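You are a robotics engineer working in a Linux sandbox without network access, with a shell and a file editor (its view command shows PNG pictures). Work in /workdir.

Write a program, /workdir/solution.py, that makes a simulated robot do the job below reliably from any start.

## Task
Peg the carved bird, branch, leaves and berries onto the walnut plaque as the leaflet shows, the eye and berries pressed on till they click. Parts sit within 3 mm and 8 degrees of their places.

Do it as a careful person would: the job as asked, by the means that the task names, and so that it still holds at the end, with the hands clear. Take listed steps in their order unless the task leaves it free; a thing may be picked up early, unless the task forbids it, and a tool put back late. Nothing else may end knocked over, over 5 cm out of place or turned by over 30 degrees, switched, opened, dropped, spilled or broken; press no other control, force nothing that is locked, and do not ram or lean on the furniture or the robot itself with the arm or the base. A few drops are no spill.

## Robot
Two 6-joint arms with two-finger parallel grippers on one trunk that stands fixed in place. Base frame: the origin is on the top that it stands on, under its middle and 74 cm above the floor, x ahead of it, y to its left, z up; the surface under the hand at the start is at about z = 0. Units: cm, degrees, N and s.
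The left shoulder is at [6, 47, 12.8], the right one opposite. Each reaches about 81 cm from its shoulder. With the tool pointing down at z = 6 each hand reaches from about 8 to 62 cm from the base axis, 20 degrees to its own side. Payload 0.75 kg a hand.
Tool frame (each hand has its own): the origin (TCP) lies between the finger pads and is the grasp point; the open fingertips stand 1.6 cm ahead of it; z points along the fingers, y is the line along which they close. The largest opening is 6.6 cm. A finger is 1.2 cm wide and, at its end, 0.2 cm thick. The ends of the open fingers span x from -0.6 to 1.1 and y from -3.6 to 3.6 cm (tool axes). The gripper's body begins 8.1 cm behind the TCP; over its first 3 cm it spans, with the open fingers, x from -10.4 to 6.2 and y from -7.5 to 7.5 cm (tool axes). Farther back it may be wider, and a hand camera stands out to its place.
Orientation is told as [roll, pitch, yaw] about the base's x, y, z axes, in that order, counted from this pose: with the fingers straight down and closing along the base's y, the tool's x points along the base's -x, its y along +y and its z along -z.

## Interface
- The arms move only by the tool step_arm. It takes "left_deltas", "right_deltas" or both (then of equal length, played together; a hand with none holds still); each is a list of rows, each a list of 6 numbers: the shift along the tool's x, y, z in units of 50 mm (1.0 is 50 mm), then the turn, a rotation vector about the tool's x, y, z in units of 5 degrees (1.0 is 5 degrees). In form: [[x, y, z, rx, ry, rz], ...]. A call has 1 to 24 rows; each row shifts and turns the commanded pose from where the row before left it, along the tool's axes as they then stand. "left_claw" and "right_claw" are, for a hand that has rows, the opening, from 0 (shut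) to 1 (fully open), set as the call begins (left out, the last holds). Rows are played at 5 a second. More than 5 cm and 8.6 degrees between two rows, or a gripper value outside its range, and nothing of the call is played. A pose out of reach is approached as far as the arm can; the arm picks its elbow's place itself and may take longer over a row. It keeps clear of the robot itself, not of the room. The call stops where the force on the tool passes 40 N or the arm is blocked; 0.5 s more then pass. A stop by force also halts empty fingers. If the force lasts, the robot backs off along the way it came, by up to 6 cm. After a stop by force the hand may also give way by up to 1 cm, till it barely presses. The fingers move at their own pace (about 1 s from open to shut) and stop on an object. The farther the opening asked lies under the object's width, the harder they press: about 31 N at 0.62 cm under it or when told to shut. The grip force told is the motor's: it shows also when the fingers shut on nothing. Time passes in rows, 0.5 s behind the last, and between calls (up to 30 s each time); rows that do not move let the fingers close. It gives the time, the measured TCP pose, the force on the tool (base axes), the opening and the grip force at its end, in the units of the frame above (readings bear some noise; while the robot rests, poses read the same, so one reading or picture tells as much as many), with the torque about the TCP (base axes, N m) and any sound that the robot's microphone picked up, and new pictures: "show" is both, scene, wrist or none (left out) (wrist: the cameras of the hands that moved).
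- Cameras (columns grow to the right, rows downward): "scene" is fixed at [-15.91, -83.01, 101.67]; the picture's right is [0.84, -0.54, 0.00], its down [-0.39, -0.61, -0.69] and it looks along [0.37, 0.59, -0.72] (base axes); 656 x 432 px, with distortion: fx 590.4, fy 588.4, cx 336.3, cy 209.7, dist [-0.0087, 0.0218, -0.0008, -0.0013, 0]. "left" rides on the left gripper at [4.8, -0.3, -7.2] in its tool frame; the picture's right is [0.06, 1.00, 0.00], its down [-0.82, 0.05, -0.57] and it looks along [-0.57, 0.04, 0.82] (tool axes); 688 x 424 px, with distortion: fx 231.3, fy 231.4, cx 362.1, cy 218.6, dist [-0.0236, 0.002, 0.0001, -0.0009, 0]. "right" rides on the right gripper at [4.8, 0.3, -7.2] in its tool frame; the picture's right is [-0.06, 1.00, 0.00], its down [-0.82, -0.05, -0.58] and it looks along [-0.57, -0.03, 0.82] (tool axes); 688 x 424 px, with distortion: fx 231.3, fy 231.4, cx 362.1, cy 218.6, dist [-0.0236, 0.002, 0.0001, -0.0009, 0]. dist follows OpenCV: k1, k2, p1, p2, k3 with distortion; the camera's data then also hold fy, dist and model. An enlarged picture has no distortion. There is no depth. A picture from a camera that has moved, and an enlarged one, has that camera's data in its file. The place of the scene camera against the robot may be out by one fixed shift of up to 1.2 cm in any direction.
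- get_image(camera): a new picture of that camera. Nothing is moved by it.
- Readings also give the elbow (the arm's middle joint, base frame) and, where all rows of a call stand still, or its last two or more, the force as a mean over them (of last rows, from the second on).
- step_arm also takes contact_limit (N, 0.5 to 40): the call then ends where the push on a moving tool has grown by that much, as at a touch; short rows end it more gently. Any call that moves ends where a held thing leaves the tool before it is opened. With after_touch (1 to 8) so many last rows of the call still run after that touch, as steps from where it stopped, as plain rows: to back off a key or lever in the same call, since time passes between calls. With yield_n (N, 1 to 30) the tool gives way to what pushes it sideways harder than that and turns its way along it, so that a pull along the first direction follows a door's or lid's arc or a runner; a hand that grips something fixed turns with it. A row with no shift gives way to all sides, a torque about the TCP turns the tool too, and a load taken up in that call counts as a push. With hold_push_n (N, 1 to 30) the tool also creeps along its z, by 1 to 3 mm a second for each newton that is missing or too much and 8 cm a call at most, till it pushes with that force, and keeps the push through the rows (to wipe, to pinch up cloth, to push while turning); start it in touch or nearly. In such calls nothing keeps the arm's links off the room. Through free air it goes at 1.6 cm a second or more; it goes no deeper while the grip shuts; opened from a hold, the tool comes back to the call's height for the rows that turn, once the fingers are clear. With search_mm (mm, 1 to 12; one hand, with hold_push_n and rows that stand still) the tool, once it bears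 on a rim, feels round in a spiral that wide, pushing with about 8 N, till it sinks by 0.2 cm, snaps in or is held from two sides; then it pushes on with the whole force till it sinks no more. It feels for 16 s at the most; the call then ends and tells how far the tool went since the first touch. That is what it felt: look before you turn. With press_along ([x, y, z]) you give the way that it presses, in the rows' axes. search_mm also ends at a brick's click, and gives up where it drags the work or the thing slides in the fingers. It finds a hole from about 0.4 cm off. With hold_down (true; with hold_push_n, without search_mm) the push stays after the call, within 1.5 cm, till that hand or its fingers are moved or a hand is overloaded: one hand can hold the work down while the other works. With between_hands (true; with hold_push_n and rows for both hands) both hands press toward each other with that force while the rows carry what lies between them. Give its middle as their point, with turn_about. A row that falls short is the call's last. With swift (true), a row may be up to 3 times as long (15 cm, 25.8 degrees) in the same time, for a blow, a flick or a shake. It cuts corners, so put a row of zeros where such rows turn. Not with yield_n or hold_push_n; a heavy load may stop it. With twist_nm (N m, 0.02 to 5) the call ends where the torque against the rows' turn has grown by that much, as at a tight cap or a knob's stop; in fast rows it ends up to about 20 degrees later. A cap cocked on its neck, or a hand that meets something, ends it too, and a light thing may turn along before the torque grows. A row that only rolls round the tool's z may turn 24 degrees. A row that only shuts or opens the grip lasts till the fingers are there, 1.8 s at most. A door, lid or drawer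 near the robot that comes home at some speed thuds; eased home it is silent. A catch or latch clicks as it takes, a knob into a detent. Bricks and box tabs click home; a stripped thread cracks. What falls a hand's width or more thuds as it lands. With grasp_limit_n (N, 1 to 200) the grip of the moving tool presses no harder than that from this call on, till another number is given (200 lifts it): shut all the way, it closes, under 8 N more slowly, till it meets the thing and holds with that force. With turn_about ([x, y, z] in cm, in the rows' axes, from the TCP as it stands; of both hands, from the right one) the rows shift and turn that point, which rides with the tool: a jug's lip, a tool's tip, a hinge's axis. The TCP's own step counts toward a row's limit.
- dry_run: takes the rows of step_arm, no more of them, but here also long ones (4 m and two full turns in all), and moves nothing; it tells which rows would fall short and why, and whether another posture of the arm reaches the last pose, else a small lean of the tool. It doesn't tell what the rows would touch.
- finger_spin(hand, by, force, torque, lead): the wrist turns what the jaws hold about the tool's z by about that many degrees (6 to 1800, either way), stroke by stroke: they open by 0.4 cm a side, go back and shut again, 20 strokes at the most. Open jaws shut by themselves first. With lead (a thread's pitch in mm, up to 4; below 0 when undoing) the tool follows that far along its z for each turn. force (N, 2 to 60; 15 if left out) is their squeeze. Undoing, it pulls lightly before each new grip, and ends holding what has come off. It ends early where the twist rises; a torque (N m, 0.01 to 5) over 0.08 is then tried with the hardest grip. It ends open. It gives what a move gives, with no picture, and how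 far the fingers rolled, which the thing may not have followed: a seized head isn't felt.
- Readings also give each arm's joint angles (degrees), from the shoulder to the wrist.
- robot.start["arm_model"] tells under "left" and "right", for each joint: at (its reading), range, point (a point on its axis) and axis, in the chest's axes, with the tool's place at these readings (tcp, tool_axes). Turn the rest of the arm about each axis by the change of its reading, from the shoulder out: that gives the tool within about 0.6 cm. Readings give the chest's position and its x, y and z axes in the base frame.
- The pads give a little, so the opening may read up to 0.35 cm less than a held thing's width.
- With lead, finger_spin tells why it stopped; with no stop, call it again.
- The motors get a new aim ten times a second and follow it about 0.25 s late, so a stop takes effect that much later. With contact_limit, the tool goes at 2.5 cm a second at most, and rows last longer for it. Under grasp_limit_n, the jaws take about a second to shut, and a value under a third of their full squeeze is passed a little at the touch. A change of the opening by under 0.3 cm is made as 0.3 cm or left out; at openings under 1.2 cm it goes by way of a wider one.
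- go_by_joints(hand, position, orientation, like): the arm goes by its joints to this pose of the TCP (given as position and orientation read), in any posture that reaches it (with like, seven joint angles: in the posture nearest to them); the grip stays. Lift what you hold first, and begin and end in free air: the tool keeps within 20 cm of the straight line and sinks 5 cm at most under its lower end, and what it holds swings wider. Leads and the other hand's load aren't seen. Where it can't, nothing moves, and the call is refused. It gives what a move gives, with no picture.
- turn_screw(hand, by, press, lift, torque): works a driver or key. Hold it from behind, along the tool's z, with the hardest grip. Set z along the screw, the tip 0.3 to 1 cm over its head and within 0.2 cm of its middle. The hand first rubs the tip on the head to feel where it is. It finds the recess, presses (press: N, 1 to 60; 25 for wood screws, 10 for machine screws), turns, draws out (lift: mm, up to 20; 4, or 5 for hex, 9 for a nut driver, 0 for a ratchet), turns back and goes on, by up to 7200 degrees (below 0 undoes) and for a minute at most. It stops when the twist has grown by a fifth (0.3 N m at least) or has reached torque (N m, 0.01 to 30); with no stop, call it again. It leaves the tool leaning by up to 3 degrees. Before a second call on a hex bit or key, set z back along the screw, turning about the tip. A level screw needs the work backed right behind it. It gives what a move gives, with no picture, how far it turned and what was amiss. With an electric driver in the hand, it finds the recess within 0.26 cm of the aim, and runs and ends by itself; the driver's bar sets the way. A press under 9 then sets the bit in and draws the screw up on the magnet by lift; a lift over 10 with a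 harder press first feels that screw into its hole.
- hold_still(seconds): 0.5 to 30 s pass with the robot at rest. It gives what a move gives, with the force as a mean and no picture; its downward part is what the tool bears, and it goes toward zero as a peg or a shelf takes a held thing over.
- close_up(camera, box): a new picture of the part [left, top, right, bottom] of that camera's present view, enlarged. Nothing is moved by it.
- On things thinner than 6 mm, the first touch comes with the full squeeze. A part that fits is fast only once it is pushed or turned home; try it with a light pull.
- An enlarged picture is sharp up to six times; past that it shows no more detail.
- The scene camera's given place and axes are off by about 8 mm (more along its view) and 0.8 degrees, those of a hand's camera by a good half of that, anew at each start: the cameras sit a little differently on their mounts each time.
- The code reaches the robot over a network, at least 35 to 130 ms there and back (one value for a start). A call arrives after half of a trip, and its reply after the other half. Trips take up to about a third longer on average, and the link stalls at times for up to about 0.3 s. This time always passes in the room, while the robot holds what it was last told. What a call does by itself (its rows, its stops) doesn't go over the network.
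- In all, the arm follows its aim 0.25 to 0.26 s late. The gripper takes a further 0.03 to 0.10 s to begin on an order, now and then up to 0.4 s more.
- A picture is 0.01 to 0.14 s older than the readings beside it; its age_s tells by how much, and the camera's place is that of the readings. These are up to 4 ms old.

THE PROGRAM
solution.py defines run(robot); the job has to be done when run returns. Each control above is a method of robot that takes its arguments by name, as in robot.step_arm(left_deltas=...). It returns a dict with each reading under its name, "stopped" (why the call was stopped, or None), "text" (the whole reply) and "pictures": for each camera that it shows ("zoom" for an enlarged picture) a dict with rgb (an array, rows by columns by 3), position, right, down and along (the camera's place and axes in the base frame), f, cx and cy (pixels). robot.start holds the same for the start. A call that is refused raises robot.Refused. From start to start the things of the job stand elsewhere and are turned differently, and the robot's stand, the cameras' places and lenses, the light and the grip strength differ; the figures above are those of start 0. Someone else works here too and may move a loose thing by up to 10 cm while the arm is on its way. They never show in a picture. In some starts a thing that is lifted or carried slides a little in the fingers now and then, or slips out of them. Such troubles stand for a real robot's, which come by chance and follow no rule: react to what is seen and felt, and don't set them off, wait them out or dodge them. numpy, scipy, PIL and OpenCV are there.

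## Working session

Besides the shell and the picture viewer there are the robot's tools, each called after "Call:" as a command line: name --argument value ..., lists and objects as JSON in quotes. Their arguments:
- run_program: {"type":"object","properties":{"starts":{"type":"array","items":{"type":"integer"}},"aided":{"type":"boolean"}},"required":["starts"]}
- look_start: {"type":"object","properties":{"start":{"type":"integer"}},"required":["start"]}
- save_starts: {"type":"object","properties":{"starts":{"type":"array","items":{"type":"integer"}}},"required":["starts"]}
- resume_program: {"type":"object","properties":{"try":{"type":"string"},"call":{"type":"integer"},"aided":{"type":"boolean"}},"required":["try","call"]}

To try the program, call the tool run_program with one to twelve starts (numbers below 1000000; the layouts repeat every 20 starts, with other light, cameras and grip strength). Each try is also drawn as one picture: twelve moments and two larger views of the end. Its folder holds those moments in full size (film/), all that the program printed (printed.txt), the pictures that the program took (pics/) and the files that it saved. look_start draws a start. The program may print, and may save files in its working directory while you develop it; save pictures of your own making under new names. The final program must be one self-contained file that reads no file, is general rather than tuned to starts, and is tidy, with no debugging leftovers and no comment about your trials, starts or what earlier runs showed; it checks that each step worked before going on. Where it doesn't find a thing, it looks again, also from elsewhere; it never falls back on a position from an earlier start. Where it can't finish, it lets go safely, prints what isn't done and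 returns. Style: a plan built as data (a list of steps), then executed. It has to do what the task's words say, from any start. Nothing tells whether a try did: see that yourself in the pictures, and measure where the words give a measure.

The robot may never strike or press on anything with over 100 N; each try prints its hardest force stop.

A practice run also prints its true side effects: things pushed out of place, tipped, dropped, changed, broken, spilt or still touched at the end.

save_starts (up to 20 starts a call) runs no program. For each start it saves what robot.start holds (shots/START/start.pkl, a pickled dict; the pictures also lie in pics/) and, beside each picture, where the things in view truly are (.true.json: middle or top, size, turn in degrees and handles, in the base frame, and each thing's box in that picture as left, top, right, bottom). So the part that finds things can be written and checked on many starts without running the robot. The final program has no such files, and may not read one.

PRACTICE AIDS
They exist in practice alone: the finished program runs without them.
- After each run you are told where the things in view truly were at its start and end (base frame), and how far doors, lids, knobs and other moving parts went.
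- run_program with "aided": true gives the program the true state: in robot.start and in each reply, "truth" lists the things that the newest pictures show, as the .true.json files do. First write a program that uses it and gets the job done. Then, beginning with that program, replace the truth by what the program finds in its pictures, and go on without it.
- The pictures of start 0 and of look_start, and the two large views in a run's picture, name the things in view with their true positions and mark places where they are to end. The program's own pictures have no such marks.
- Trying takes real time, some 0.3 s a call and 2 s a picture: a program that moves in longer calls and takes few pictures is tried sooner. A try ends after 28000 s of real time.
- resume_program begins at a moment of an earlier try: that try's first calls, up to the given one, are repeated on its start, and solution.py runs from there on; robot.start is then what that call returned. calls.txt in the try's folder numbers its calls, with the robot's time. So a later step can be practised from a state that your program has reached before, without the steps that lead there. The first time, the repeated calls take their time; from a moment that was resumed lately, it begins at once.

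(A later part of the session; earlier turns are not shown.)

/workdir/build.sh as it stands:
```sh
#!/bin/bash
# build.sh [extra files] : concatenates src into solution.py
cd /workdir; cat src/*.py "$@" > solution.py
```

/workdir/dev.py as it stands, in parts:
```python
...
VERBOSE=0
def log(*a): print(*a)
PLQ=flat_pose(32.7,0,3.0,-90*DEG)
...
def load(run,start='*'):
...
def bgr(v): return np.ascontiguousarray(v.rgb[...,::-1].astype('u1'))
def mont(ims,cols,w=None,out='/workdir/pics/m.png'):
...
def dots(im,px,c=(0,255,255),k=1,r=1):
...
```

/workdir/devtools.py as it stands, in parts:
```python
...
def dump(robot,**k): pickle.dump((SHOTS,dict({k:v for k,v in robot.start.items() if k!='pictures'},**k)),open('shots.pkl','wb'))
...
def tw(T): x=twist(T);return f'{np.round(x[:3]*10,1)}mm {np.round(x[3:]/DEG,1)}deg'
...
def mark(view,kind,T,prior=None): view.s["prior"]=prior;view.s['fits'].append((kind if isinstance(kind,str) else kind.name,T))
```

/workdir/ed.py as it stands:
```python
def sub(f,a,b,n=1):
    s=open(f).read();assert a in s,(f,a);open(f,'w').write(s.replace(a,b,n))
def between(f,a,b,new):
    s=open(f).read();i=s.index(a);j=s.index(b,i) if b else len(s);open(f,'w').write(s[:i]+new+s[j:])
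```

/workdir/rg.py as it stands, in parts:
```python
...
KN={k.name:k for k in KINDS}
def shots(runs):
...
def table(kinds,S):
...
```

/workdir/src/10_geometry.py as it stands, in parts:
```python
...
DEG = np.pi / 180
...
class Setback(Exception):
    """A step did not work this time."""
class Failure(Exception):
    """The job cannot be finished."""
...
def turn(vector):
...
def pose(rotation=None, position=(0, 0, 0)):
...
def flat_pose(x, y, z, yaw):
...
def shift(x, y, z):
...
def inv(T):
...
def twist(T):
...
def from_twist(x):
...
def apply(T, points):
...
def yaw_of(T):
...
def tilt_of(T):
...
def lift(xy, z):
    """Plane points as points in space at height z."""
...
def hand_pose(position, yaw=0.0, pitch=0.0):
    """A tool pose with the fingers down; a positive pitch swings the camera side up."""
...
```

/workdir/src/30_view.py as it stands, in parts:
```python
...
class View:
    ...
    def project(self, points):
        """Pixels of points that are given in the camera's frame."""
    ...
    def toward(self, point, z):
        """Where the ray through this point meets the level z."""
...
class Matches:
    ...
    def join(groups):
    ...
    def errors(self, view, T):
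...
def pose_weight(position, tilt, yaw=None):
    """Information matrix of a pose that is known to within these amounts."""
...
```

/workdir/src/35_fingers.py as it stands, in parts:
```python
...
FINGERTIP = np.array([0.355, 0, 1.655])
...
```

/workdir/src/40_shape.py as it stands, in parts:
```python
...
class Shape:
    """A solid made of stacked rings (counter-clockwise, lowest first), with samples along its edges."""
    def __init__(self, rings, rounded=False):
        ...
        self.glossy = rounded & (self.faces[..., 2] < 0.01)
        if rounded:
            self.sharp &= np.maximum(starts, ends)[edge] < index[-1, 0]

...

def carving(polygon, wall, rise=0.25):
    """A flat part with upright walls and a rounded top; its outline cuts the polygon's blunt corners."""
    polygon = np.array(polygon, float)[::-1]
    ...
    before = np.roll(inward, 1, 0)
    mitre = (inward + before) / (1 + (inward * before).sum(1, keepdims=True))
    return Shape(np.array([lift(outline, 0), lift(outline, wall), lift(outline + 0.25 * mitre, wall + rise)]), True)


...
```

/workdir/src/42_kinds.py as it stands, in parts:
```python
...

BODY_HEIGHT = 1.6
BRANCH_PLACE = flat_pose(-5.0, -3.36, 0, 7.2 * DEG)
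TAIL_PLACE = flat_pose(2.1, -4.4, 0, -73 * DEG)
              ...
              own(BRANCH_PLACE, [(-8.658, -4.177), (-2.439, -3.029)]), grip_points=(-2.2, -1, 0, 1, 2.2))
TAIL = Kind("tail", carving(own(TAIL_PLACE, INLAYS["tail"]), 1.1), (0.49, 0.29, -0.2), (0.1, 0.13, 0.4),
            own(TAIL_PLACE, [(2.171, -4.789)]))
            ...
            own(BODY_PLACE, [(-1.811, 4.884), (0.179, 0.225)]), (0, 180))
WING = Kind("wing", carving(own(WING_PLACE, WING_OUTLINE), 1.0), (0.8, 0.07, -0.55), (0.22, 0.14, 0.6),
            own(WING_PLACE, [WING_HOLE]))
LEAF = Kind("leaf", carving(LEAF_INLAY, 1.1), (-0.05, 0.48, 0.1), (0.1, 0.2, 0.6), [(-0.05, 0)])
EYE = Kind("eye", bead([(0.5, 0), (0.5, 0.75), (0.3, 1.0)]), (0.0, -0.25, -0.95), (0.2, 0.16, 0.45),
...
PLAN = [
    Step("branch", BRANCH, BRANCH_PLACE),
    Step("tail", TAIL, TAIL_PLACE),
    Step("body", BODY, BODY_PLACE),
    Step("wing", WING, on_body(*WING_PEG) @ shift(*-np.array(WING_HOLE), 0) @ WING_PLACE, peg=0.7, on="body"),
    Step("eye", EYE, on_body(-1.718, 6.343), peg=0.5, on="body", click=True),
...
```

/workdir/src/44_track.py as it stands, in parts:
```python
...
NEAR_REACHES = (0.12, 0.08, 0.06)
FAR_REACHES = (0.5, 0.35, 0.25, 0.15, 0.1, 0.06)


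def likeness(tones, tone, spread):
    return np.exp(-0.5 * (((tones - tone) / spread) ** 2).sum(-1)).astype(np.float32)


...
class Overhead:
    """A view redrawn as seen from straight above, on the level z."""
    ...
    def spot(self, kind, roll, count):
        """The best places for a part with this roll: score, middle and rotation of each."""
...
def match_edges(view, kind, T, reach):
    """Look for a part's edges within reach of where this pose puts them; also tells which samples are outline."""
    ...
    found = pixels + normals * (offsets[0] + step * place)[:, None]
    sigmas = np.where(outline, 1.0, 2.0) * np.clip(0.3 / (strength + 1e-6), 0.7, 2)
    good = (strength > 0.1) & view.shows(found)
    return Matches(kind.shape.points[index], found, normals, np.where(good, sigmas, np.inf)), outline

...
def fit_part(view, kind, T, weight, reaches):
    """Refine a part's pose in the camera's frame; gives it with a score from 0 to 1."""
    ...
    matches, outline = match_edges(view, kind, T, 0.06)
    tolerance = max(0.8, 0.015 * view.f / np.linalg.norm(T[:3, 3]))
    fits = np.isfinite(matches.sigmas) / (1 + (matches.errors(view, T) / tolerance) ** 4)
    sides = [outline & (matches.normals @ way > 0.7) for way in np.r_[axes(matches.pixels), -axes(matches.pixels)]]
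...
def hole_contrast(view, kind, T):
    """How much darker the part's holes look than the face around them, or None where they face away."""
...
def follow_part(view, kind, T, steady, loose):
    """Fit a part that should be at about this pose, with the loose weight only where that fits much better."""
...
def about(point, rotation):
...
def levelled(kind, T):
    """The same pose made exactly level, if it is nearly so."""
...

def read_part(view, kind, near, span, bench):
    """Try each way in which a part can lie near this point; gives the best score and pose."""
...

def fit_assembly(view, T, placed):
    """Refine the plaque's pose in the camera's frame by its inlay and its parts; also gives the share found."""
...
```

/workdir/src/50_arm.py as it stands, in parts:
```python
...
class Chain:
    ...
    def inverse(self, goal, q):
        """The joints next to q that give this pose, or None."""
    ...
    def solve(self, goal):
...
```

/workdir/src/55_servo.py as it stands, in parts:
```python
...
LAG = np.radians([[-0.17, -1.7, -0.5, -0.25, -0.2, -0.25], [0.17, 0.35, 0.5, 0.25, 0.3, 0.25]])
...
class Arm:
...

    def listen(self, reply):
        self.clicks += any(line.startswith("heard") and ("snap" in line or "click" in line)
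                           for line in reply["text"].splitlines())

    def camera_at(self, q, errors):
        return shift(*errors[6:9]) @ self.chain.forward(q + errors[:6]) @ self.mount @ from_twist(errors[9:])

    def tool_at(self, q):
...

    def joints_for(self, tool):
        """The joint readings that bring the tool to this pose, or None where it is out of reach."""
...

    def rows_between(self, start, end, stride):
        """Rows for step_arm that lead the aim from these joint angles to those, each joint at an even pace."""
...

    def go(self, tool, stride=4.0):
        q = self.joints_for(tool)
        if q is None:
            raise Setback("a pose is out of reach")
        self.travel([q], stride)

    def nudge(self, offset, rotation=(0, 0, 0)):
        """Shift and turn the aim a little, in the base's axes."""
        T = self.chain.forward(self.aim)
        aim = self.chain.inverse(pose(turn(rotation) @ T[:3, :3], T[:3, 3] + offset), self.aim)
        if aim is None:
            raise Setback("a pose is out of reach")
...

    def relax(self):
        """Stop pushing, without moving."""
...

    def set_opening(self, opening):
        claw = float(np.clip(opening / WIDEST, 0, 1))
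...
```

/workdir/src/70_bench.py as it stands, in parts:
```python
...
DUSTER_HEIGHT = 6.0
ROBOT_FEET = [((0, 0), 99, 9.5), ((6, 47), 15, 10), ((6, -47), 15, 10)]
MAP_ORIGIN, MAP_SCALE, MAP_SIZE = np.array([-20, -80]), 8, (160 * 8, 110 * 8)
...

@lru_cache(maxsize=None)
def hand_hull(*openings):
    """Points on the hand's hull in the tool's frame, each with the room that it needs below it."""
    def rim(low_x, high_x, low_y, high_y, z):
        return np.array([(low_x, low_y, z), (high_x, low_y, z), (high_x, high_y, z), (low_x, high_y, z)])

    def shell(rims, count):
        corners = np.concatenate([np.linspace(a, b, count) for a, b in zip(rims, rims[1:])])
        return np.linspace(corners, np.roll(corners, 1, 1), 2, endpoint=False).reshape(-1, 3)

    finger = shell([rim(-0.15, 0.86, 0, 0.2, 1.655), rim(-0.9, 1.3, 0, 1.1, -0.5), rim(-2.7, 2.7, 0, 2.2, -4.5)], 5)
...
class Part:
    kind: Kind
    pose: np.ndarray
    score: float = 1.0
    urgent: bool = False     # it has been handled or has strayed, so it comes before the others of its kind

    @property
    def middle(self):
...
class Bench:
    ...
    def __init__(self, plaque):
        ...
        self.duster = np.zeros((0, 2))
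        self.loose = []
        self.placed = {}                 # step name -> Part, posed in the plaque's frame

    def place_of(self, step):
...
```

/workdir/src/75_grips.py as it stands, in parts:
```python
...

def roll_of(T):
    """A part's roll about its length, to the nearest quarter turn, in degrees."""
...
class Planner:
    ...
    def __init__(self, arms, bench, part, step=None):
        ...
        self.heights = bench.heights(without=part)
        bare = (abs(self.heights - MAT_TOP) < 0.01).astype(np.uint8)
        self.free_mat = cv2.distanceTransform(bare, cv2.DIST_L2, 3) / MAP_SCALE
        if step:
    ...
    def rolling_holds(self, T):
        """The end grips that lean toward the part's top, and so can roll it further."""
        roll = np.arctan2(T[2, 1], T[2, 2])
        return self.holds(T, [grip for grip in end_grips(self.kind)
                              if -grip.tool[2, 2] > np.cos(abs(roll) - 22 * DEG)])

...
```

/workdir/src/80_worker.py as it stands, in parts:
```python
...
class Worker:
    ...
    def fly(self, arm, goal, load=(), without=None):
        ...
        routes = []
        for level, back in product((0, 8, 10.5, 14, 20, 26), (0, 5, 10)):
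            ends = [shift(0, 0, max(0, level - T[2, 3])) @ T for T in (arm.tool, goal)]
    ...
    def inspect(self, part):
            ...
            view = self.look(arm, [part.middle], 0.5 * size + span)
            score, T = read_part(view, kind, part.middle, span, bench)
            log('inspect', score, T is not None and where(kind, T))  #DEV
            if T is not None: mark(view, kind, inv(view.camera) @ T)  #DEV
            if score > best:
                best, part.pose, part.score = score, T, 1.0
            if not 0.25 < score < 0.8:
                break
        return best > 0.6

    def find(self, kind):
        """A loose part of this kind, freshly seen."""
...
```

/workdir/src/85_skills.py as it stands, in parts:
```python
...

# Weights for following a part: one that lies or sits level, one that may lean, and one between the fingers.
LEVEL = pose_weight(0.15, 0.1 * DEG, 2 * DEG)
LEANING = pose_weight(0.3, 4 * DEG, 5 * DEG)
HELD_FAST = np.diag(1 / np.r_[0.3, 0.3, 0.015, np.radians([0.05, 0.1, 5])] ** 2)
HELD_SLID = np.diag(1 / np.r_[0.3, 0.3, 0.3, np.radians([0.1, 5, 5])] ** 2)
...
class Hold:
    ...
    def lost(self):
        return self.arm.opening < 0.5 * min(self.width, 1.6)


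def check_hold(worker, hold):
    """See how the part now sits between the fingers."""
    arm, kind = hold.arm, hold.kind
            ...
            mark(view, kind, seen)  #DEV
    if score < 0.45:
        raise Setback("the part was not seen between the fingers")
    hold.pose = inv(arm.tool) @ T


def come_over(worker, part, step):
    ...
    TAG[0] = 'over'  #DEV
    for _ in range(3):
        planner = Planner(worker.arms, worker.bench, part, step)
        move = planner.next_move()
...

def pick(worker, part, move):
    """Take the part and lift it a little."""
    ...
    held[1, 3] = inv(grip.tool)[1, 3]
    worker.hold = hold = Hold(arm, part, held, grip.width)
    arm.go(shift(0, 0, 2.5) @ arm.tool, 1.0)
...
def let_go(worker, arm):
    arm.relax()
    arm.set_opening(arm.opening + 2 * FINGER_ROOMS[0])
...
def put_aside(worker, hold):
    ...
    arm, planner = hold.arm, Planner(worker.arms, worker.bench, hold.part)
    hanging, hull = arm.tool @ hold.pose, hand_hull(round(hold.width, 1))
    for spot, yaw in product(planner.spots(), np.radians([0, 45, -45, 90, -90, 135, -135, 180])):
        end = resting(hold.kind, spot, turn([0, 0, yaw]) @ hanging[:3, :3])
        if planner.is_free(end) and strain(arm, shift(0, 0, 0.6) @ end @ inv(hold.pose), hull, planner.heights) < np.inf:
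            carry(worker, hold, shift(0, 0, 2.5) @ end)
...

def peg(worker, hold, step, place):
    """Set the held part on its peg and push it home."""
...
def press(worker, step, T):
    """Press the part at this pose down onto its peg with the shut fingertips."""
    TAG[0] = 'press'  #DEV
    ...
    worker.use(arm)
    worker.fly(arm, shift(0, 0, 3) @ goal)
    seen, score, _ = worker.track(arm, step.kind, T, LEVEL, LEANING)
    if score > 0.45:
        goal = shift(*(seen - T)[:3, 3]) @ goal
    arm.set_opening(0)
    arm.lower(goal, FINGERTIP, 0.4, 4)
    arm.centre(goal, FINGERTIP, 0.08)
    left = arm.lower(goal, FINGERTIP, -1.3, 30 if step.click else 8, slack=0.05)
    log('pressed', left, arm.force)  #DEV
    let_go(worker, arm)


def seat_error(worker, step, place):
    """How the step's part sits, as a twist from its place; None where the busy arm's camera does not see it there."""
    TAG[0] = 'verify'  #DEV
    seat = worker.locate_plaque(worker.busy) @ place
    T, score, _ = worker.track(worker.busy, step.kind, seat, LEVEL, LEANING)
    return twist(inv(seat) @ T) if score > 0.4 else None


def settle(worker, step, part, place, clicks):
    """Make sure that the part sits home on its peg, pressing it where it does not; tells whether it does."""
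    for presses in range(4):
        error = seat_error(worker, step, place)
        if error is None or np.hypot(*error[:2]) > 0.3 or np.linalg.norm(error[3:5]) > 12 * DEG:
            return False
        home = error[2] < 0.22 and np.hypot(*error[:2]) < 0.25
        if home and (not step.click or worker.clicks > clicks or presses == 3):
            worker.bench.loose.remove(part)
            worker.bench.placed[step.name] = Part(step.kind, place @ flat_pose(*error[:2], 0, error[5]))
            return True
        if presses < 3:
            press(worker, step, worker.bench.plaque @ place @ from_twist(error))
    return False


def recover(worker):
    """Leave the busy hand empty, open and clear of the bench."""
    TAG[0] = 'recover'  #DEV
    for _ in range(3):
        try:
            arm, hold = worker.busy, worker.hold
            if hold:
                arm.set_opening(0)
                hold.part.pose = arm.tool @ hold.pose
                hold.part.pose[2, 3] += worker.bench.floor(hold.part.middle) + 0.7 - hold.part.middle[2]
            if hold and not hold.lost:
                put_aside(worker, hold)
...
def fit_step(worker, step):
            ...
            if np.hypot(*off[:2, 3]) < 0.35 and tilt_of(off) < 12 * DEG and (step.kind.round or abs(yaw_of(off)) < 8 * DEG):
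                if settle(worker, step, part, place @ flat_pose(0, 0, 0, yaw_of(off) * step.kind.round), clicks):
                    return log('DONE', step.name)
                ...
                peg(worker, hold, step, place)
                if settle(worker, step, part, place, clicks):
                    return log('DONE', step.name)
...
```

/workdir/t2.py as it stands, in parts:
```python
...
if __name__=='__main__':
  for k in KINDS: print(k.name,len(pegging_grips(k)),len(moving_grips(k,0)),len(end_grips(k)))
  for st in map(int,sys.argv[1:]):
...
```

View /workdir/pics/m.png

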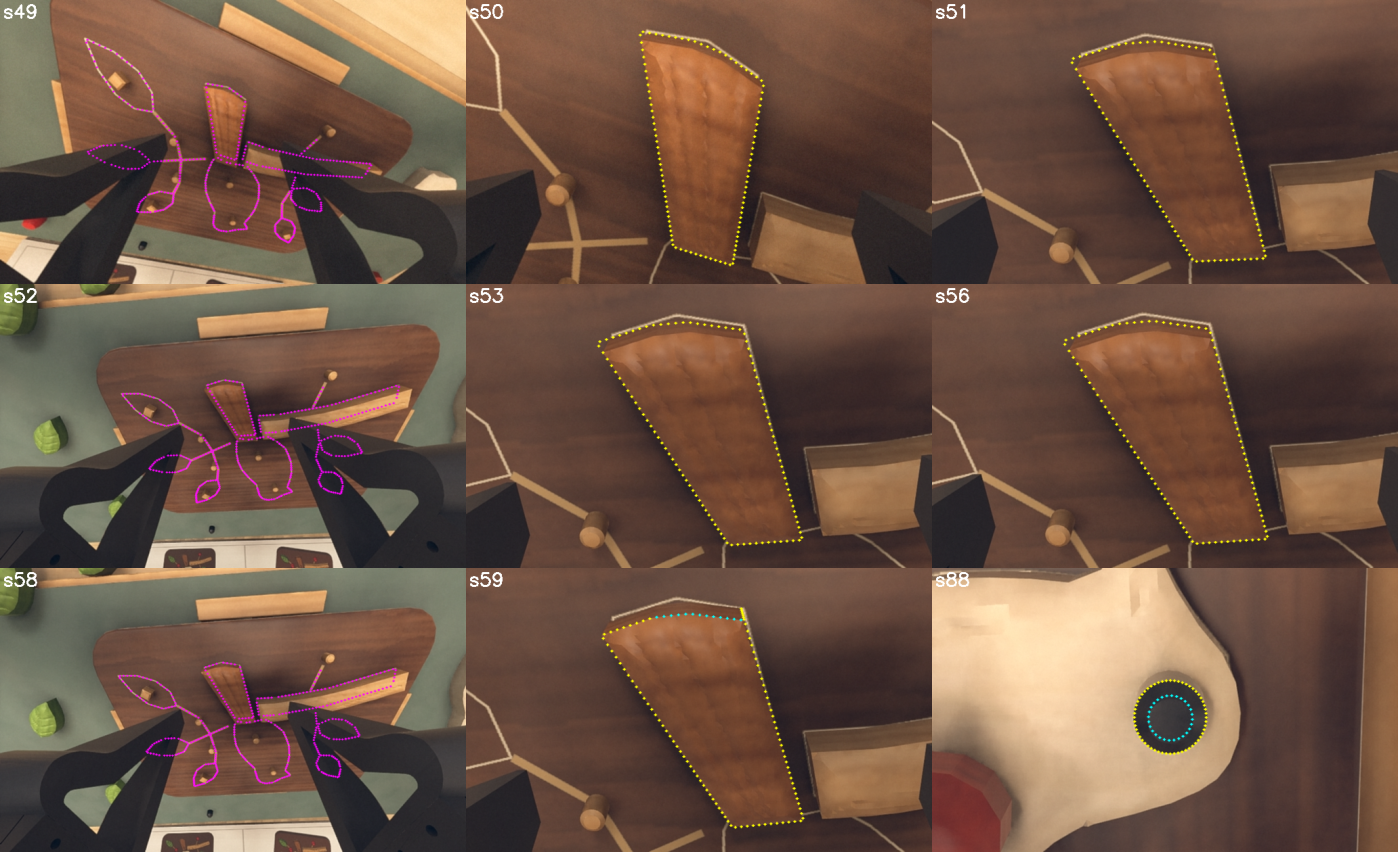

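```bash
cd /workdir && cp -r src src_bak2 && python3 - <<'E'
from ed import *
# shapes
sub('src/40_shape.py','self.sharp &= np.maximum(starts, ends)[edge] < index[-1, 0]','self.sharp &= np.maximum(starts, ends)[edge] < index[2, 0]')
sub('src/40_shape.py','''def carving(polygon, wall, rise=0.25):
    """A flat part with upright walls and a rounded top; its outline cuts the polygon's blunt corners."""''','''def carving(polygon, wall, top=((1, 0.25),)):
    """A flat part with upright walls; its outline cuts the polygon's blunt corners.

    Each ring of its rounded top is given by its size, as a share of the first, and its height over the wall.
    """''')
sub('src/40_shape.py','''    mitre = (inward + before) / (1 + (inward * before).sum(1, keepdims=True))
    return Shape(np.array([lift(outline, 0), lift(outline, wall), lift(outline + 0.25 * mitre, wall + rise)]), True)''','''    inset = outline + 0.25 * (inward + before) / (1 + (inward * before).sum(1, keepdims=True))
    rings = [lift(share * inset + (1 - share) * inset.mean(0), wall + rise) for share, rise in top]
    return Shape(np.array([lift(outline, 0), lift(outline, wall), *rings]), True)''')
sub('src/42_kinds.py','BODY_HEIGHT = 1.6\n','DOME = ((1, 0.17), (0.62, 0.34), (0.2, 0.4))\nBODY_HEIGHT = 1.6\n')
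sub('src/42_kinds.py','INLAYS["tail"]), 1.1)','INLAYS["tail"]), 1.1, DOME)')
sub('src/42_kinds.py','WING_OUTLINE), 1.0)','WING_OUTLINE), 1.0, DOME)')
sub('src/42_kinds.py','LEAF_INLAY, 1.1)','LEAF_INLAY, 1.1, DOME)')
# reading a part
between('src/44_track.py','def read_part(','def fit_assembly','''def on_side(kind, T):
    return not kind.round and abs(T[2, 2]) < 0.35


def leanings(view, kind, T):
    """The ways in which a part that looks like this from above might lean."""
    middle = apply(T, kind.shape.middle)
    if on_side(kind, T):
        return [about(middle, lean * DEG * T[:3, 2]) @ T for lean in (-13, 13)]
    return [shift(*view.toward(middle, middle[2] + 1.5 * lean) - middle)
            @ about(middle, lean * np.array([np.cos(way), np.sin(way), 0])) @ T
            for way, lean in product(np.radians(np.arange(0, 360, 60)), np.radians([16, 32]))]


def read_part(view, kind, expected, span, bench):
    """Try each way in which a part can lie near the expected pose; gives the best score and pose."""
    def fitted(guess, handicap=0.0):
        weight = ON_SIDE if on_side(kind, guess) else pose_weight(0.3, 4 * DEG, 10 * DEG)
        T, score = fit_part(view, kind, inv(view.camera) @ guess, weight, FAR_REACHES)
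        hole = hole_contrast(view, kind, T)
        if VERBOSE: print('   ',round(score,2),hole and round(hole,2),np.round(apply(view.camera@T,kind.shape.middle),2),round(tilt_of(view.camera@T)/DEG),round(np.arctan2(*(view.camera@T)[1::-1,0])/DEG))  #DEV
        return score - handicap + (0 if hole is None else np.clip(hole - 0.25, -0.2, 0.2)), view.camera @ T

    near = apply(expected, kind.shape.middle)
    low, high = (near[:2] + sign * (span + kind.shape.size.max() / 2 + 0.5) for sign in (-1, 1))
    overhead = Overhead(view, low, high, bench.floor(near) + 0.7 * kind.shape.size[2], 12 if kind.round else 6,
                        bench.open_ground(True), bench.on_rim)
    guesses = []
    for roll in kind.rolls:
        for score, middle, rotation in overhead.spot(kind, roll, 1):
            middle = view.toward(middle, bench.floor(middle) + np.ptp(kind.shape.corners @ rotation[2]) / 2)
            yaws = [0, 180] if not kind.round else [0, 60, 120, 180, 240, 300] if roll == 90 else [0]
            guesses += [(score, pose(turn([0, 0, yaw * DEG]) @ rotation, middle) @ shift(*-kind.shape.middle))
                        for yaw in yaws]
    guesses = [guess for score, guess in guesses if score > 0.6 * max(score for score, _ in guesses)]
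    results = [fitted(guess) for guess in guesses] + [fitted(expected, 0.05)]
    if not kind.round and 0.1 < max(score for score, _ in results) < 0.9:
        results += [fitted(leaning, 0.03) for guess in guesses for leaning in leanings(view, kind, guess)]
    score, T = max(results, key=lambda result: result[0])
    return score, levelled(kind, T)


''')
sub('src/44_track.py','FAR_REACHES = (0.5, 0.35, 0.25, 0.15, 0.1, 0.06)\n','''FAR_REACHES = (0.5, 0.35, 0.25, 0.15, 0.1, 0.06)
# Weights for fitting a part: one that lies or sits level, one that may lean, and one that stands on its side.
LEVEL = pose_weight(0.15, 0.1 * DEG, 2 * DEG)
LEANING = pose_weight(0.3, 4 * DEG, 5 * DEG)
ON_SIDE = pose_weight((0.3, 0.02, 0.3), 3 * DEG, 2 * DEG)
''')
sub('src/85_skills.py','''# Weights for following a part: one that lies or sits level, one that may lean, and one between the fingers.
LEVEL = pose_weight(0.15, 0.1 * DEG, 2 * DEG)
LEANING = pose_weight(0.3, 4 * DEG, 5 * DEG)
''','''# Weights, in the tool's axes, for fitting a part that sits fast between the fingers and one that has slid.
''')
sub('src/80_worker.py','read_part(view, kind, part.middle, span, bench)','read_part(view, kind, part.pose, span, bench)')
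sub('src/80_worker.py','''            log('inspect', score, T is not None and where(kind, T))  #DEV
            if T is not None: mark(view, kind, inv(view.camera) @ T)  #DEV
''','''            log('inspect', score, where(kind, T))  #DEV
            mark(view, kind, inv(view.camera) @ T); view.s['expected'] = part.pose  #DEV
''')
sub('src/80_worker.py','''            if not 0.25 < score < 0.8:
                break
        return best > 0.6''','''            if not 0.25 < score < 0.8:
                break
            bench.unclear.append(Part(kind, T))
        bench.unclear = [other for other in bench.unclear if best <= 0.6 or not other.overlaps(part)]
        return best > 0.6''')
sub('src/70_bench.py','''        self.loose = []
''','''        self.loose = []
        self.unclear = []                # things that were seen but not made out
''')
sub('src/80_worker.py','for level, back in product((0, 8, 10.5, 14, 20, 26), (0, 5, 10)):','for level, back in product((0, 8, 10.5, 14, 20, 26), (0, 5, 10, 16)):')
sub('src/70_bench.py','((0, 0), 99, 9.5)','((0, 0), 99, 8)')
# grips
between('src/75_grips.py','@lru_cache(maxsize=None)\ndef end_grips','def roll_of','''@lru_cache(maxsize=None)
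def end_grips(kind, skew):
    """Grips on a part's two ends, so many degrees off its length, from all round: with these the hand can roll it."""
    middle = (0, 0, 0.45 * kind.shape.size[2])
    return [grip for angle, yaw, depth in product(range(-180, 180, 5), (90, -90), (0.4, 0.2, 0.0))
            for grip in grips_at(kind, middle, turn([0, 0, skew * DEG]) @ turn([angle * DEG, 0, 0])
                                 @ hand_pose((0, 0, 0), yaw * DEG)[:3, :3], depth, 5 * (0.4 - depth))]


''')
sub('src/75_grips.py','''        """The end grips that lean toward the part's top, and so can roll it further."""
        roll = np.arctan2(T[2, 1], T[2, 2])
        return self.holds(T, [grip for grip in end_grips(self.kind)
''','''        """The level end grips that lean toward the part's top, and so can roll it further."""
        roll = np.arctan2(T[2, 1], T[2, 2])
        skew = 3 * round(np.arctan(-T[2, 0] / T[2, 1]) / DEG / 3) if on_side(self.kind, T) else 0
        return self.holds(T, [grip for grip in end_grips(self.kind, skew)
''')
sub('src/75_grips.py','''        bare = (abs(self.heights - MAT_TOP) < 0.01).astype(np.uint8)
        self.free_mat = cv2.distanceTransform(bare, cv2.DIST_L2, 3) / MAP_SCALE''','''        unclear = height_map([footprint(other.kind, other.pose, 1) for other in bench.unclear])
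        bare = (abs(self.heights - MAT_TOP) < 0.01) & (unclear == 0)
        self.free_mat = cv2.distanceTransform(bare.astype(np.uint8), cv2.DIST_L2, 3) / MAP_SCALE''')
# arm
between('src/55_servo.py','    def listen(','    def camera_at','''    def listen(self, reply):
        """Count the catches that have taken, less those that have come out again."""
        for line in reply["text"].splitlines():
            if line.startswith("heard"):
                self.clicks += line.count("snap") + line.count("click") - line.count("pop")

''')
between('src/55_servo.py','    def joints_for','    def rows_between','''    def reading_for(self, tool):
        """The pose that the robot reads when the tool is truly at this one."""
        return shift(*-self.errors[6:9]) @ tool @ inv(self.mount @ from_twist(self.errors[9:]) @ self.fingers)

    def joints_for(self, tool):
        """The joint readings that bring the tool to this pose, or None where it is out of easy reach."""
        q = self.chain.solve(self.reading_for(tool))
        return None if q is None else q - self.errors[:6]

''')
between('src/55_servo.py','    def go(','    def nudge','''    def go(self, tool, stride=4.0):
        """Go straight to a pose; one that is close by need not be within easy reach."""
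        q = self.joints_for(tool)
        if q is None:
            q = self.chain.inverse(self.reading_for(tool), self.q)
            if q is None or abs(q - self.q).max() > 25 * DEG:
                raise Setback("a pose is out of reach")
            q -= self.errors[:6]
        self.travel([q], stride)

''')
between('src/55_servo.py','    def relax(','    def set_opening','''    def ease(self):
        """Take back most of the push, without moving and without pulling."""
        self.play([0.35 * self.aim + 0.65 * (self.q + LAG.mean(0))], 1.0)

''')
s=open('src/85_skills.py').read().replace('arm.relax()','arm.ease()');open('src/85_skills.py','w').write(s)
# skills
sub('src/85_skills.py','''    pose: np.ndarray
    width: float

    @property
    def kind''','''    pose: np.ndarray
    grip: Grip

    @property
    def kind''')
sub('src/85_skills.py','''        return self.arm.opening < 0.5 * min(self.width, 1.6)
''','''        return self.arm.opening < 0.5 * min(self.grip.width, 1.6)

    @property
    def hull(self):
        return hand_hull(round(self.grip.width, 1))
''')
sub('src/85_skills.py','"""See how the part now sits between the fingers."""','"""See how the part now sits between the fingers; tells whether it was seen."""')
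sub('src/85_skills.py','''    if score < 0.45:
        raise Setback("the part was not seen between the fingers")
    hold.pose = inv(arm.tool) @ T
''','''    if score > 0.45:
        hold.pose = inv(arm.tool) @ T
    return score > 0.45


def is_slight(change):
    return np.linalg.norm(change[:3, 3]) < 0.3 and np.linalg.norm(twist(change)[3:]) < 6 * DEG
''')
between('src/85_skills.py','    for _ in range(3):\n        planner = Planner','def pick(','''    for attempt in range(3):
        planner = Planner(worker.arms, worker.bench, part, step)
        move = planner.next_move()
        if move is None:
            part.urgent, part.score = False, 0.9 * part.score
            raise Setback("there is no way to take the part")
        log('MOVE', step.name, move.cost, move.arm.side, 'final' if move.final else where(step.kind, move.end), tw(move.grip.tool), move.grip.opening)  #DEV
        worker.use(move.arm)
        worker.fly(move.arm, shift(0, 0, 3.5) @ move.start @ move.grip.tool)
        level = abs(move.start[2, 2]) > 0.999 or part.kind.round
        weights = (ON_SIDE,) * 2 if on_side(part.kind, move.start) else (LEVEL if level else LEANING, LEANING)
        part.pose, score, _ = worker.track(move.arm, part.kind, move.start, *weights)
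        if score < 0.45:
            part.pose = move.start
            raise Setback("the part is no longer where it was seen")
        change, move.start = inv(move.start) @ part.pose, part.pose
        if is_slight(change) or (attempt or part.kind.round) and strain(
                move.arm, part.pose @ move.grip.tool, move.grip.hull, planner.heights) < np.inf:
            return move
    raise Setback("the part's pose is not clear")


''')
sub('src/85_skills.py','Hold(arm, part, held, grip.width)','Hold(arm, part, held, grip)')
sub('src/85_skills.py','hanging, hull = arm.tool @ hold.pose, hand_hull(round(hold.width, 1))','hanging = arm.tool @ hold.pose')
sub('src/85_skills.py','@ inv(hold.pose), hull, planner.heights)','@ inv(hold.pose), hold.hull, planner.heights)')
between('src/85_skills.py','    check_hold(worker, hold)\n    goal = worker.locate','def peg(','''    if not check_hold(worker, hold):
        raise Setback("the part was not seen between the fingers")
    goal = worker.locate_plaque(hold.arm, hold) @ place @ inv(hold.pose)
    heights = worker.bench.heights(hold.part, step)
    if not is_slight(hold.grip.tool @ hold.pose) and strain(hold.arm, shift(0, 0, 0.25) @ goal, hold.hull, heights) == np.inf:
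        raise Setback("the part has slid too far in the fingers")
    return goal


''')
sub('src/85_skills.py','"""Press the part at this pose down onto its peg with the shut fingertips."""','"""Press the part at this seat down onto its peg with the shut fingertips; tells whether it was felt to be down."""')
sub('src/85_skills.py','''        goal = shift(*(seen - T)[:3, 3]) @ goal
    arm.set_opening(0)
    arm.lower(goal, FINGERTIP, 0.4, 4)''','''        goal = shift(*view.toward(apply(seen @ inv(T), top), top[2]) - top) @ goal
    arm.set_opening(0)
    arm.lower(goal, FINGERTIP, step.peg + 0.3, 4)''')
sub('src/85_skills.py','seen, score, _ = worker.track(arm, step.kind, T, LEVEL, LEANING)','seen, score, view = worker.track(arm, step.kind, T, LEVEL, LEANING)')
sub('src/85_skills.py','worker.fly(arm, shift(0, 0, 3) @ goal)','worker.fly(arm, shift(0, 0, 3.5) @ goal)')
sub('src/85_skills.py','left = arm.lower(goal, FINGERTIP, -1.3, 30','left = arm.lower(goal, FINGERTIP, -0.8, 30')
between('src/85_skills.py',"    log('pressed'",'def recover','''    log('pressed', left, arm.force)  #DEV
    arm.go(shift(0, 0, 3.5) @ arm.tool, 1.0)
    arm.set_opening(WIDEST)
    return left < 0.25


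def seat_error(worker, step, place):
    """How the step's part sits, as a twist from its place; None where the busy arm's camera does not see it there.

    The sideways error is the one that the part has if it is down: a view from above tells little of its height.
    """
    TAG[0] = 'verify'  #DEV
    plaque, placed = worker.locate_plaque(worker.busy), worker.bench.placed
    others = [Part(part.kind, plaque @ part.pose) for name, part in placed.items() if name not in (step.name, step.on)]
    T, score, view = worker.track(worker.busy, step.kind, plaque @ place, LEVEL, LEANING, others)
    seen, due = (apply(where, step.kind.shape.middle) for where in (T, plaque @ place))
    error = twist(inv(plaque @ place) @ shift(*view.toward(seen, due[2]) - seen) @ T)
    error[2] = seen[2] - due[2]
    log('seat', step.name, np.round(error / np.repeat([.1, DEG], 3), 1))  #DEV
    return error if score > 0.4 else None


def settle(worker, step, part, place, clicks, felt_down):
    """Make sure that the part sits home on its peg, pressing it where it does not; tells whether it does."""
    for presses in range(4):
        error = seat_error(worker, step, place)
        if error is None or np.hypot(*error[:2]) > 0.45 or np.linalg.norm(error[3:5]) > 15 * DEG:
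            return False
        home = felt_down and error[2] < 0.55 and np.hypot(*error[:2]) < 0.25
        if worker.clicks > clicks if step.click else home:
            worker.bench.loose.remove(part)
            worker.bench.placed[step.name] = Part(step.kind, place @ flat_pose(*error[:2], 0, error[5]))
            return True
        if presses < 3:
            felt_down = press(worker, step, worker.bench.plaque @ place)
    return False


''')
sub('src/85_skills.py','''yaw_of(off) * step.kind.round), clicks):''','''yaw_of(off) * step.kind.round), clicks, False):''')
sub('src/85_skills.py','if settle(worker, step, part, place, clicks):','if settle(worker, step, part, place, clicks, True):')
E
cat > src/90_run.py <<'E'


def still_seated(worker, step):
    """Look once more at a part that was placed, and from a second side where the first view is in doubt."""
    bench = worker.bench
    place = bench.placed[step.name].pose
    for target, distance in ((bench.plaque, 21), (bench.plaque @ place, 16), (bench.plaque @ place, 13)):
        if any(worker.face(arm, target[:3, 3], distance) for arm in worker.arms_for(target[:3, 3])):
            error = seat_error(worker, step, place)
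            if error is not None and np.hypot(*error[:2]) < 0.25 and abs(error[5]) < 6 * DEG:
                return True
    return False


def review(worker):
    """Check the finished plaque, and take off the list of placed parts what no longer sits there."""
    for _ in range(3):
        try:
            if worker.bench.plaque_lost:
                worker.find_plaque()
            for step in [step for step in PLAN if not still_seated(worker, step)]:
                log('UNSEATED', step.name)  #DEV
                del worker.bench.placed[step.name]
            return
        except Setback as setback:
            log('SETBACK', setback)  #DEV
            recover(worker)
    raise Failure("the finished plaque could not be checked")


def stand_clear(worker):
    """Lay down what is still held, and take the busy hand back to its rest."""
    try:
        if worker.hold:
            recover(worker)
    except Failure:
        worker.busy.set_opening(WIDEST)
    try:
        worker.use(None)
    except Setback:
        print("A hand could not go back to its rest.")


def run(robot):
    arms = [Arm(robot, side) for side in ("left", "right")]
    worker = Worker(arms, None)
    try:
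        worker.bench = Bench(calibrate(arms))
        for _ in range(3):
            for step in PLAN:
                if step.name not in worker.bench.placed:
                    fit_step(worker, step)
            review(worker)
            if len(worker.bench.placed) == len(PLAN):
                break
    except (Failure, Setback, robot.Refused) as trouble:
        print(f"Stopped: {trouble}.")
    stand_clear(worker)
    undone = [step.name for step in PLAN if not worker.bench or step.name not in worker.bench.placed]
    print("Not done: " + ", ".join(undone) + "." if undone else "All parts are on the plaque.")
E
cat > e11.py <<'E'
_run=run
def run(robot):
    try: _run(robot)
    finally: dump(robot)
E
sed -i 's/len(end_grips(k))/len(end_grips(k,0))/' t2.py
cat > t.py <<'E'
from dev import *
import dev
vs,st=load(25,'12');b=Bench(PLQ)
for i in(118,122,123,131,135,136,163,164):
    v=vs[i];T0=v.camera@v.s['fits'][-1][1];t=time.time()
    E=pose(None,[*apply(T0,LEAF.shape.middle)[:2],1.2 if i>118 else 0])
    sc,T=read_part(v,LEAF,E,1.5,b);print(i,round(sc,2),np.round(apply(T,LEAF.shape.middle),2),'roll',roll_of(T),'yaw',round(np.arctan2(T[1,0],T[0,0])/DEG),'pitch',round(np.arcsin(T[2,0])/DEG),'top',np.round(T[:3,2],2),round(time.time()-t,1))
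    if i==123:
        w=vs[124];T2,s2=follow_part(w,LEAF,inv(w.camera)@T,ON_SIDE,ON_SIDE);print('  over',s2,np.round(twist(inv(T)@w.camera@T2)/np.repeat([.1,DEG],3),1))
E
python3 t.py
```

```text
118 1.2 [ 16.05 -23.96   0.75] roll 180 yaw 50 pitch 0 top [ 0. -0. -1.] 0.2
122 0.64 [ 27.65 -21.91   2.29] roll -90 yaw 179 pitch 14 top [-0.01 -1.    0.02] 0.3
123 0.8 [ 27.67 -21.89   2.29] roll 90 yaw -1 pitch -14 top [-0.01 -1.    0.02] 0.3
  over 0.5257306475003392 [-0.1  0.2  0.4 -1.2  0.3 -0.3]
131 0.65 [ 27.53 -21.83   2.3 ] roll 90 yaw -1 pitch 17 top [-0.02 -1.    0.03] 0.4
135 0.62 [ 27.19 -20.98   2.3 ] roll -90 yaw -137 pitch 14 top [ 0.69 -0.73  0.02] 0.4
136 0.79 [ 27.19 -20.98   2.3 ] roll 90 yaw 43 pitch -14 top [ 0.69 -0.73  0.03] 1.1
163 0.76 [ 27.29 -20.76   2.3 ] roll 90 yaw 44 pitch -14 top [ 0.7  -0.72  0.02] 1.2
164 0.84 [ 27.33 -20.74   2.28] roll 90 yaw 44 pitch -14 top [ 0.7  -0.72  0.02] 1.1
```

```bash
cd /workdir && cat > t.py <<'E'
from dev import *
vs,st=load(25,'12');b=Bench(PLQ)
v=vs[123];T0=v.camera@v.s['fits'][-1][1];E=pose(None,[*apply(T0,LEAF.shape.middle)[:2],1.2])
sc,W=read_part(v,LEAF,E,1.5,b);ims=[]
for i in(122,124):
    v=vs[i];T,s2=follow_part(v,LEAF,inv(v.camera)@W,ON_SIDE,ON_SIDE);print(s2)
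    m,o=match_edges(v,LEAF,T,.06);e=m.errors(v,T)
    k=3 if i==122 else 2
    im=cv2.resize(np.clip((bgr(v)/255.)**.7*300,0,255).astype('u1'),None,fx=k,fy=k,interpolation=cv2.INTER_CUBIC);u=v.project(apply(T,m.points))
    ok=np.isfinite(m.sigmas);dots(im,u[ok&o],(0,0,255),k,2);dots(im,u[~ok],(0,0,0),k,2);dots(im,u[ok&~o],(255,0,0),k,2)
    c=((u.min(0)+u.max(0))/2*k).astype(int);ims.append(im[max(0,c[1]-280):c[1]+280,max(0,c[0]-560):c[0]+560])
mont(ims,1)
E
python3 t.py
```

```text
0.6663742585957604
0.5257306475003392
```

View /workdir/pics/m.png

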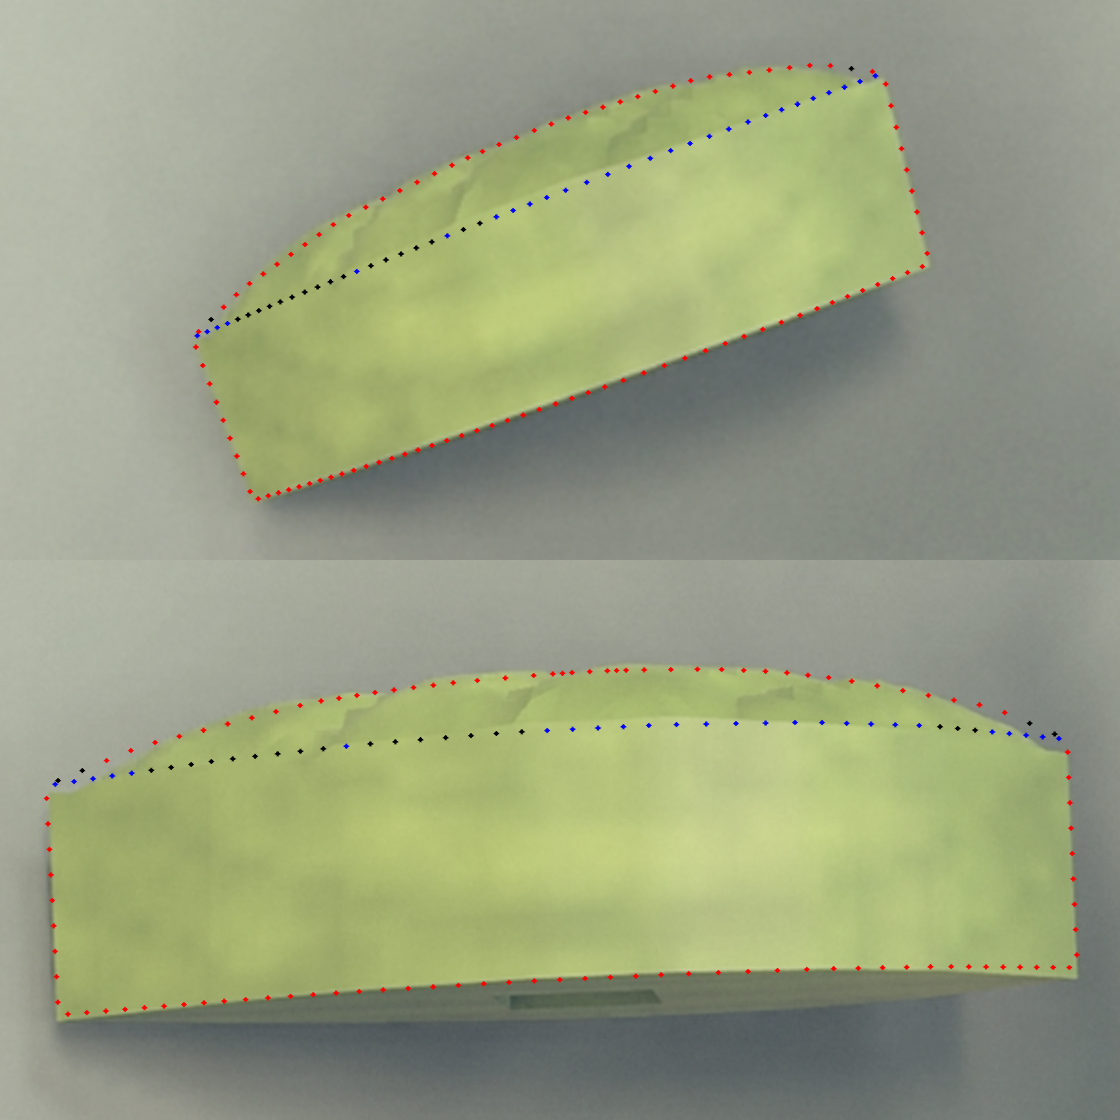

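```bash
cd /workdir && python3 - <<'E'
from ed import *
sub('src/40_shape.py','''        if rounded:
''','''        self.carved_above = rings[1, 0, 2] + 0.01 if rounded else np.inf
        if rounded:
''')
sub('src/44_track.py','''    sigmas = np.where(outline, 1.0, 2.0) * np.clip(0.3 / (strength + 1e-6), 0.7, 2)
''','''    exact = outline & (kind.shape.points[index, 2] < kind.shape.carved_above)
    sigmas = np.where(exact, 1.0, 2.0) * np.clip(0.3 / (strength + 1e-6), 0.7, 2)
''')
sub('src/44_track.py','''    tolerance = max(0.8, 0.015 * view.f / np.linalg.norm(T[:3, 3]))
''','''    slack = np.where(matches.points[:, 2] < kind.shape.carved_above, 0.015, 0.04)
    tolerance = np.maximum(0.8, slack * view.f / np.linalg.norm(T[:3, 3]))
''')
E
python3 t.py; cat > t1.py <<'E'
from rg import *
S=list(shots([(25,'10'),(25,'9'),(25,'12')]));table(KN,S)
E
python3 t1.py; python3 t2.py 0 9 12 16 17
```

```text
0.8301426149944146
0.6463811252215763
('berry', 'hand') 30 score [0.9  0.83] vs prior [ 0.02 -0.01 -0.06] rms vs old [0. 0. 0.]
('berry', 'over') 9 score [0.91 0.82] vs prior [-0.22  0.16 -0.47] rms vs old [0. 0. 0.]
('berry', 'verify') 9 score [0.95 0.9 ] vs prior [-0.04  0.18  0.57] rms vs old [0. 0. 0.]
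('body', 'hand') 13 score [0.86 0.8 ] vs prior [-0.   -0.01  0.03] rms vs old [0.03 0.   0.03]
('body', 'over') 3 score [0.87 0.85] vs prior [-0.05  0.08  0.  ] rms vs old [0. 0. 0.]
('body', 'verify') 3 score [0.89 0.88] vs prior [ 0.14 -0.01  0.67] rms vs old [0.01 0.   0.03]
('branch', 'hand') 10 score [0.88 0.75] vs prior [-0.01  0.02 -0.06] rms vs old [0.   0.02 0.06]
('branch', 'over') 3 score [0.67 0.48] vs prior [-0.92  0.11 -0.58] rms vs old [0.81 0.12 0.29]
('branch', 'verify') 3 score [0.86 0.76] vs prior [0.31 0.13 0.55] rms vs old [0.03 0.02 0.14]
('eye', 'hand') 9 score [0.92 0.83] vs prior [-0.    0.02 -0.06] rms vs old [0. 0. 0.]
('eye', 'over') 3 score [0.87 0.81] vs prior [ 0.06  0.07 -0.02] rms vs old [0. 0. 0.]
('eye', 'verify') 3 score [0.88 0.82] vs prior [0.54 0.4  0.05] rms vs old [0. 0. 0.]
('leaf', 'hand') 51 score [0.84 0.26] vs prior [-0.01  0.    0.02] rms vs old [0.34 0.16 0.18]
('leaf', 'over') 17 score [0.93 0.86] vs prior [-0.02  0.07  0.15] rms vs old [0.01 0.05 0.02]
('leaf', 'verify') 14 score [0.89 0.72] vs prior [-0.17  0.02  0.64] rms vs old [0. 0. 0.]
('tail', 'hand') 11 score [0.83 0.64] vs prior [-0.    0.   -0.15] rms vs old [0. 0. 0.]
('tail', 'over') 4 score [0.94 0.93] vs prior [0.32 0.19 0.12] rms vs old [0. 0. 0.]
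('tail', 'press') 3 score [0.67 0.61] vs prior [0.14 0.3  0.77] rms vs old [0. 0. 0.]
('tail', 'verify') 5 score [0.77 0.59] vs prior [ 1.43 -0.35  2.98] rms vs old [0. 0. 0.]
('wing', 'hand') 11 score [0.87 0.67] vs prior [-0.02 -0.   -0.11] rms vs old [0. 0. 0.]
('wing', 'over') 3 score [0.93 0.89] vs prior [ 0.11 -0.27  0.32] rms vs old [0. 0. 0.]
('wing', 'verify') 3 score [0.95 0.93] vs prior [-0.55  0.34 -0.61] rms vs old [0. 0. 0.]
branch 360 2324 0
tail 216 3060 406
body 216 2102 0
wing 216 3372 432
leaf 216 3620 864
eye 20 96 864
berry 36 324 864
0 3s tail l6.3 l4.1 l0.2
9 11s tail l1.6 l1.1 l5.9 l4.1 l0.2
12 3s branch r5.0; leaf 1 r1.7 r1.7; leaf 3 r1.9 r1.9 r0.0
16 2s leaf 3 l7.1 r0.0; leaf 4 r1.9 r0.0; missing berry 3
17 3s leaf 2 r2.7 r0.8; leaf 4 r1.9 r1.9 r0.0
```

```bash
cd /workdir && ./build.sh devtools.py e11.py && python3 -c "import solution" && grep "track branch" runs/025_start*/printed.txt | cut -c1-120 | head -20; cat > lg.sh <<'E'
#!/bin/bash
# lg.sh run start : the notable lines of a log
f=$(ls /workdir/runs/$(printf %03d $1)_start$2/log.txt)
awk '/ fingers | steer |REPLY None \[.heard: snap.\]|\] DONE/ {next}
/\] track / {if ($6+0>0.62) next}
/\] plaque / {if ($5+0>0.55) next}
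/\] inspect / {if ($5+0>0.8 && $NF+0<5) next}
/\] MOVE/ {if (/final/) next}
/\] gripped/ {if (!/[ \[-][3-9]\.[0-9].*mm/ && ($7-$5<0.25) && ($5-$7<0.1)) next}
/\] seat / {if (!/[ \[-][2-9]\.[0-9]?[] ]/) next}
/\] entered/ {if (/\(0, 0, 0\) -?0\.[01]/) next}
/\] pushed/ {if ($NF==1) next}
{print}' $f | sed 's/  */ /g' | cut -c1-${3:-130}; tail -1 $f | cut -c1-40
E
chmod +x lg.sh
```

```text
runs/025_start10/printed.txt:[62 s27 112s] track branch 0.69 [2.  0.4 1.5]mm [1.  3.6 0.2]deg
runs/025_start10/printed.txt:[76 s28 125s] track branch 0.75 [-0.8 -0.5 -1. ]mm [-0.4 -2.2 -1. ]deg
runs/025_start10/printed.txt:[79 s29 132s] track branch 0.89 [-0.1  0.  -0.1]mm [ 0.  -0.   0.1]deg
runs/025_start10/printed.txt:[82 s31 134s] track branch 0.83 [ 0.   0.1 -0. ]mm [ 0.  -0.   0.1]deg
runs/025_start10/printed.txt:[103 s34 151s] track branch 0.76 [ 0.3 -0.1  0.5]mm [0.  0.  0.1]deg
runs/025_start12/printed.txt:[64 s28 113s] track branch 0.71 [ 0.4  0.3 -2.9]mm [ 4.2  9.7 -1.2]deg
runs/025_start12/printed.txt:[83 s29 130s] track branch 0.82 [-1.   0.3 -1.1]mm [0.1 0.  0.3]deg
runs/025_start12/printed.txt:[85 s30 133s] track branch 0.8 [-0.   0.  -0.1]mm [ 0.  -0.1  0. ]deg
runs/025_start12/printed.txt:[88 s32 135s] track branch 0.88 [0. 0. 0.]mm [-0.  -0.1 -0. ]deg
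runs/025_start12/printed.txt:[112 s35 154s] track branch 0.83 [0.5 0.2 0.4]mm [ 0.  -0.1 -0. ]deg
runs/025_start9/printed.txt:[62 s27 111s] track branch 0.85 [-1.2 -0.6 -0.6]mm [-0.5  3.6  0. ]deg
runs/025_start9/printed.txt:[73 s28 122s] track branch 0.93 [-0.1  0.  -0. ]mm [ 0.   0.  -0.1]deg
runs/025_start9/printed.txt:[75 s29 124s] track branch 0.97 [ 0.5 -0.1 -1. ]mm [ 0.   1.9 -0.1]deg
runs/025_start9/printed.txt:[78 s31 126s] track branch 0.98 [-0.  0.  0.]mm [-0. -0.  0.]deg
runs/025_start9/printed.txt:[96 s33 140s] track branch 0.95 [ 0.1 -0.1 -0.1]mm [-0.1 -0.1  0.3]deg
runs/025_start9/printed.txt:[126 s36 164s] track branch 0.99 [ 0.2  0.2 -0.1]mm [ 0. -0. -0.]deg
```

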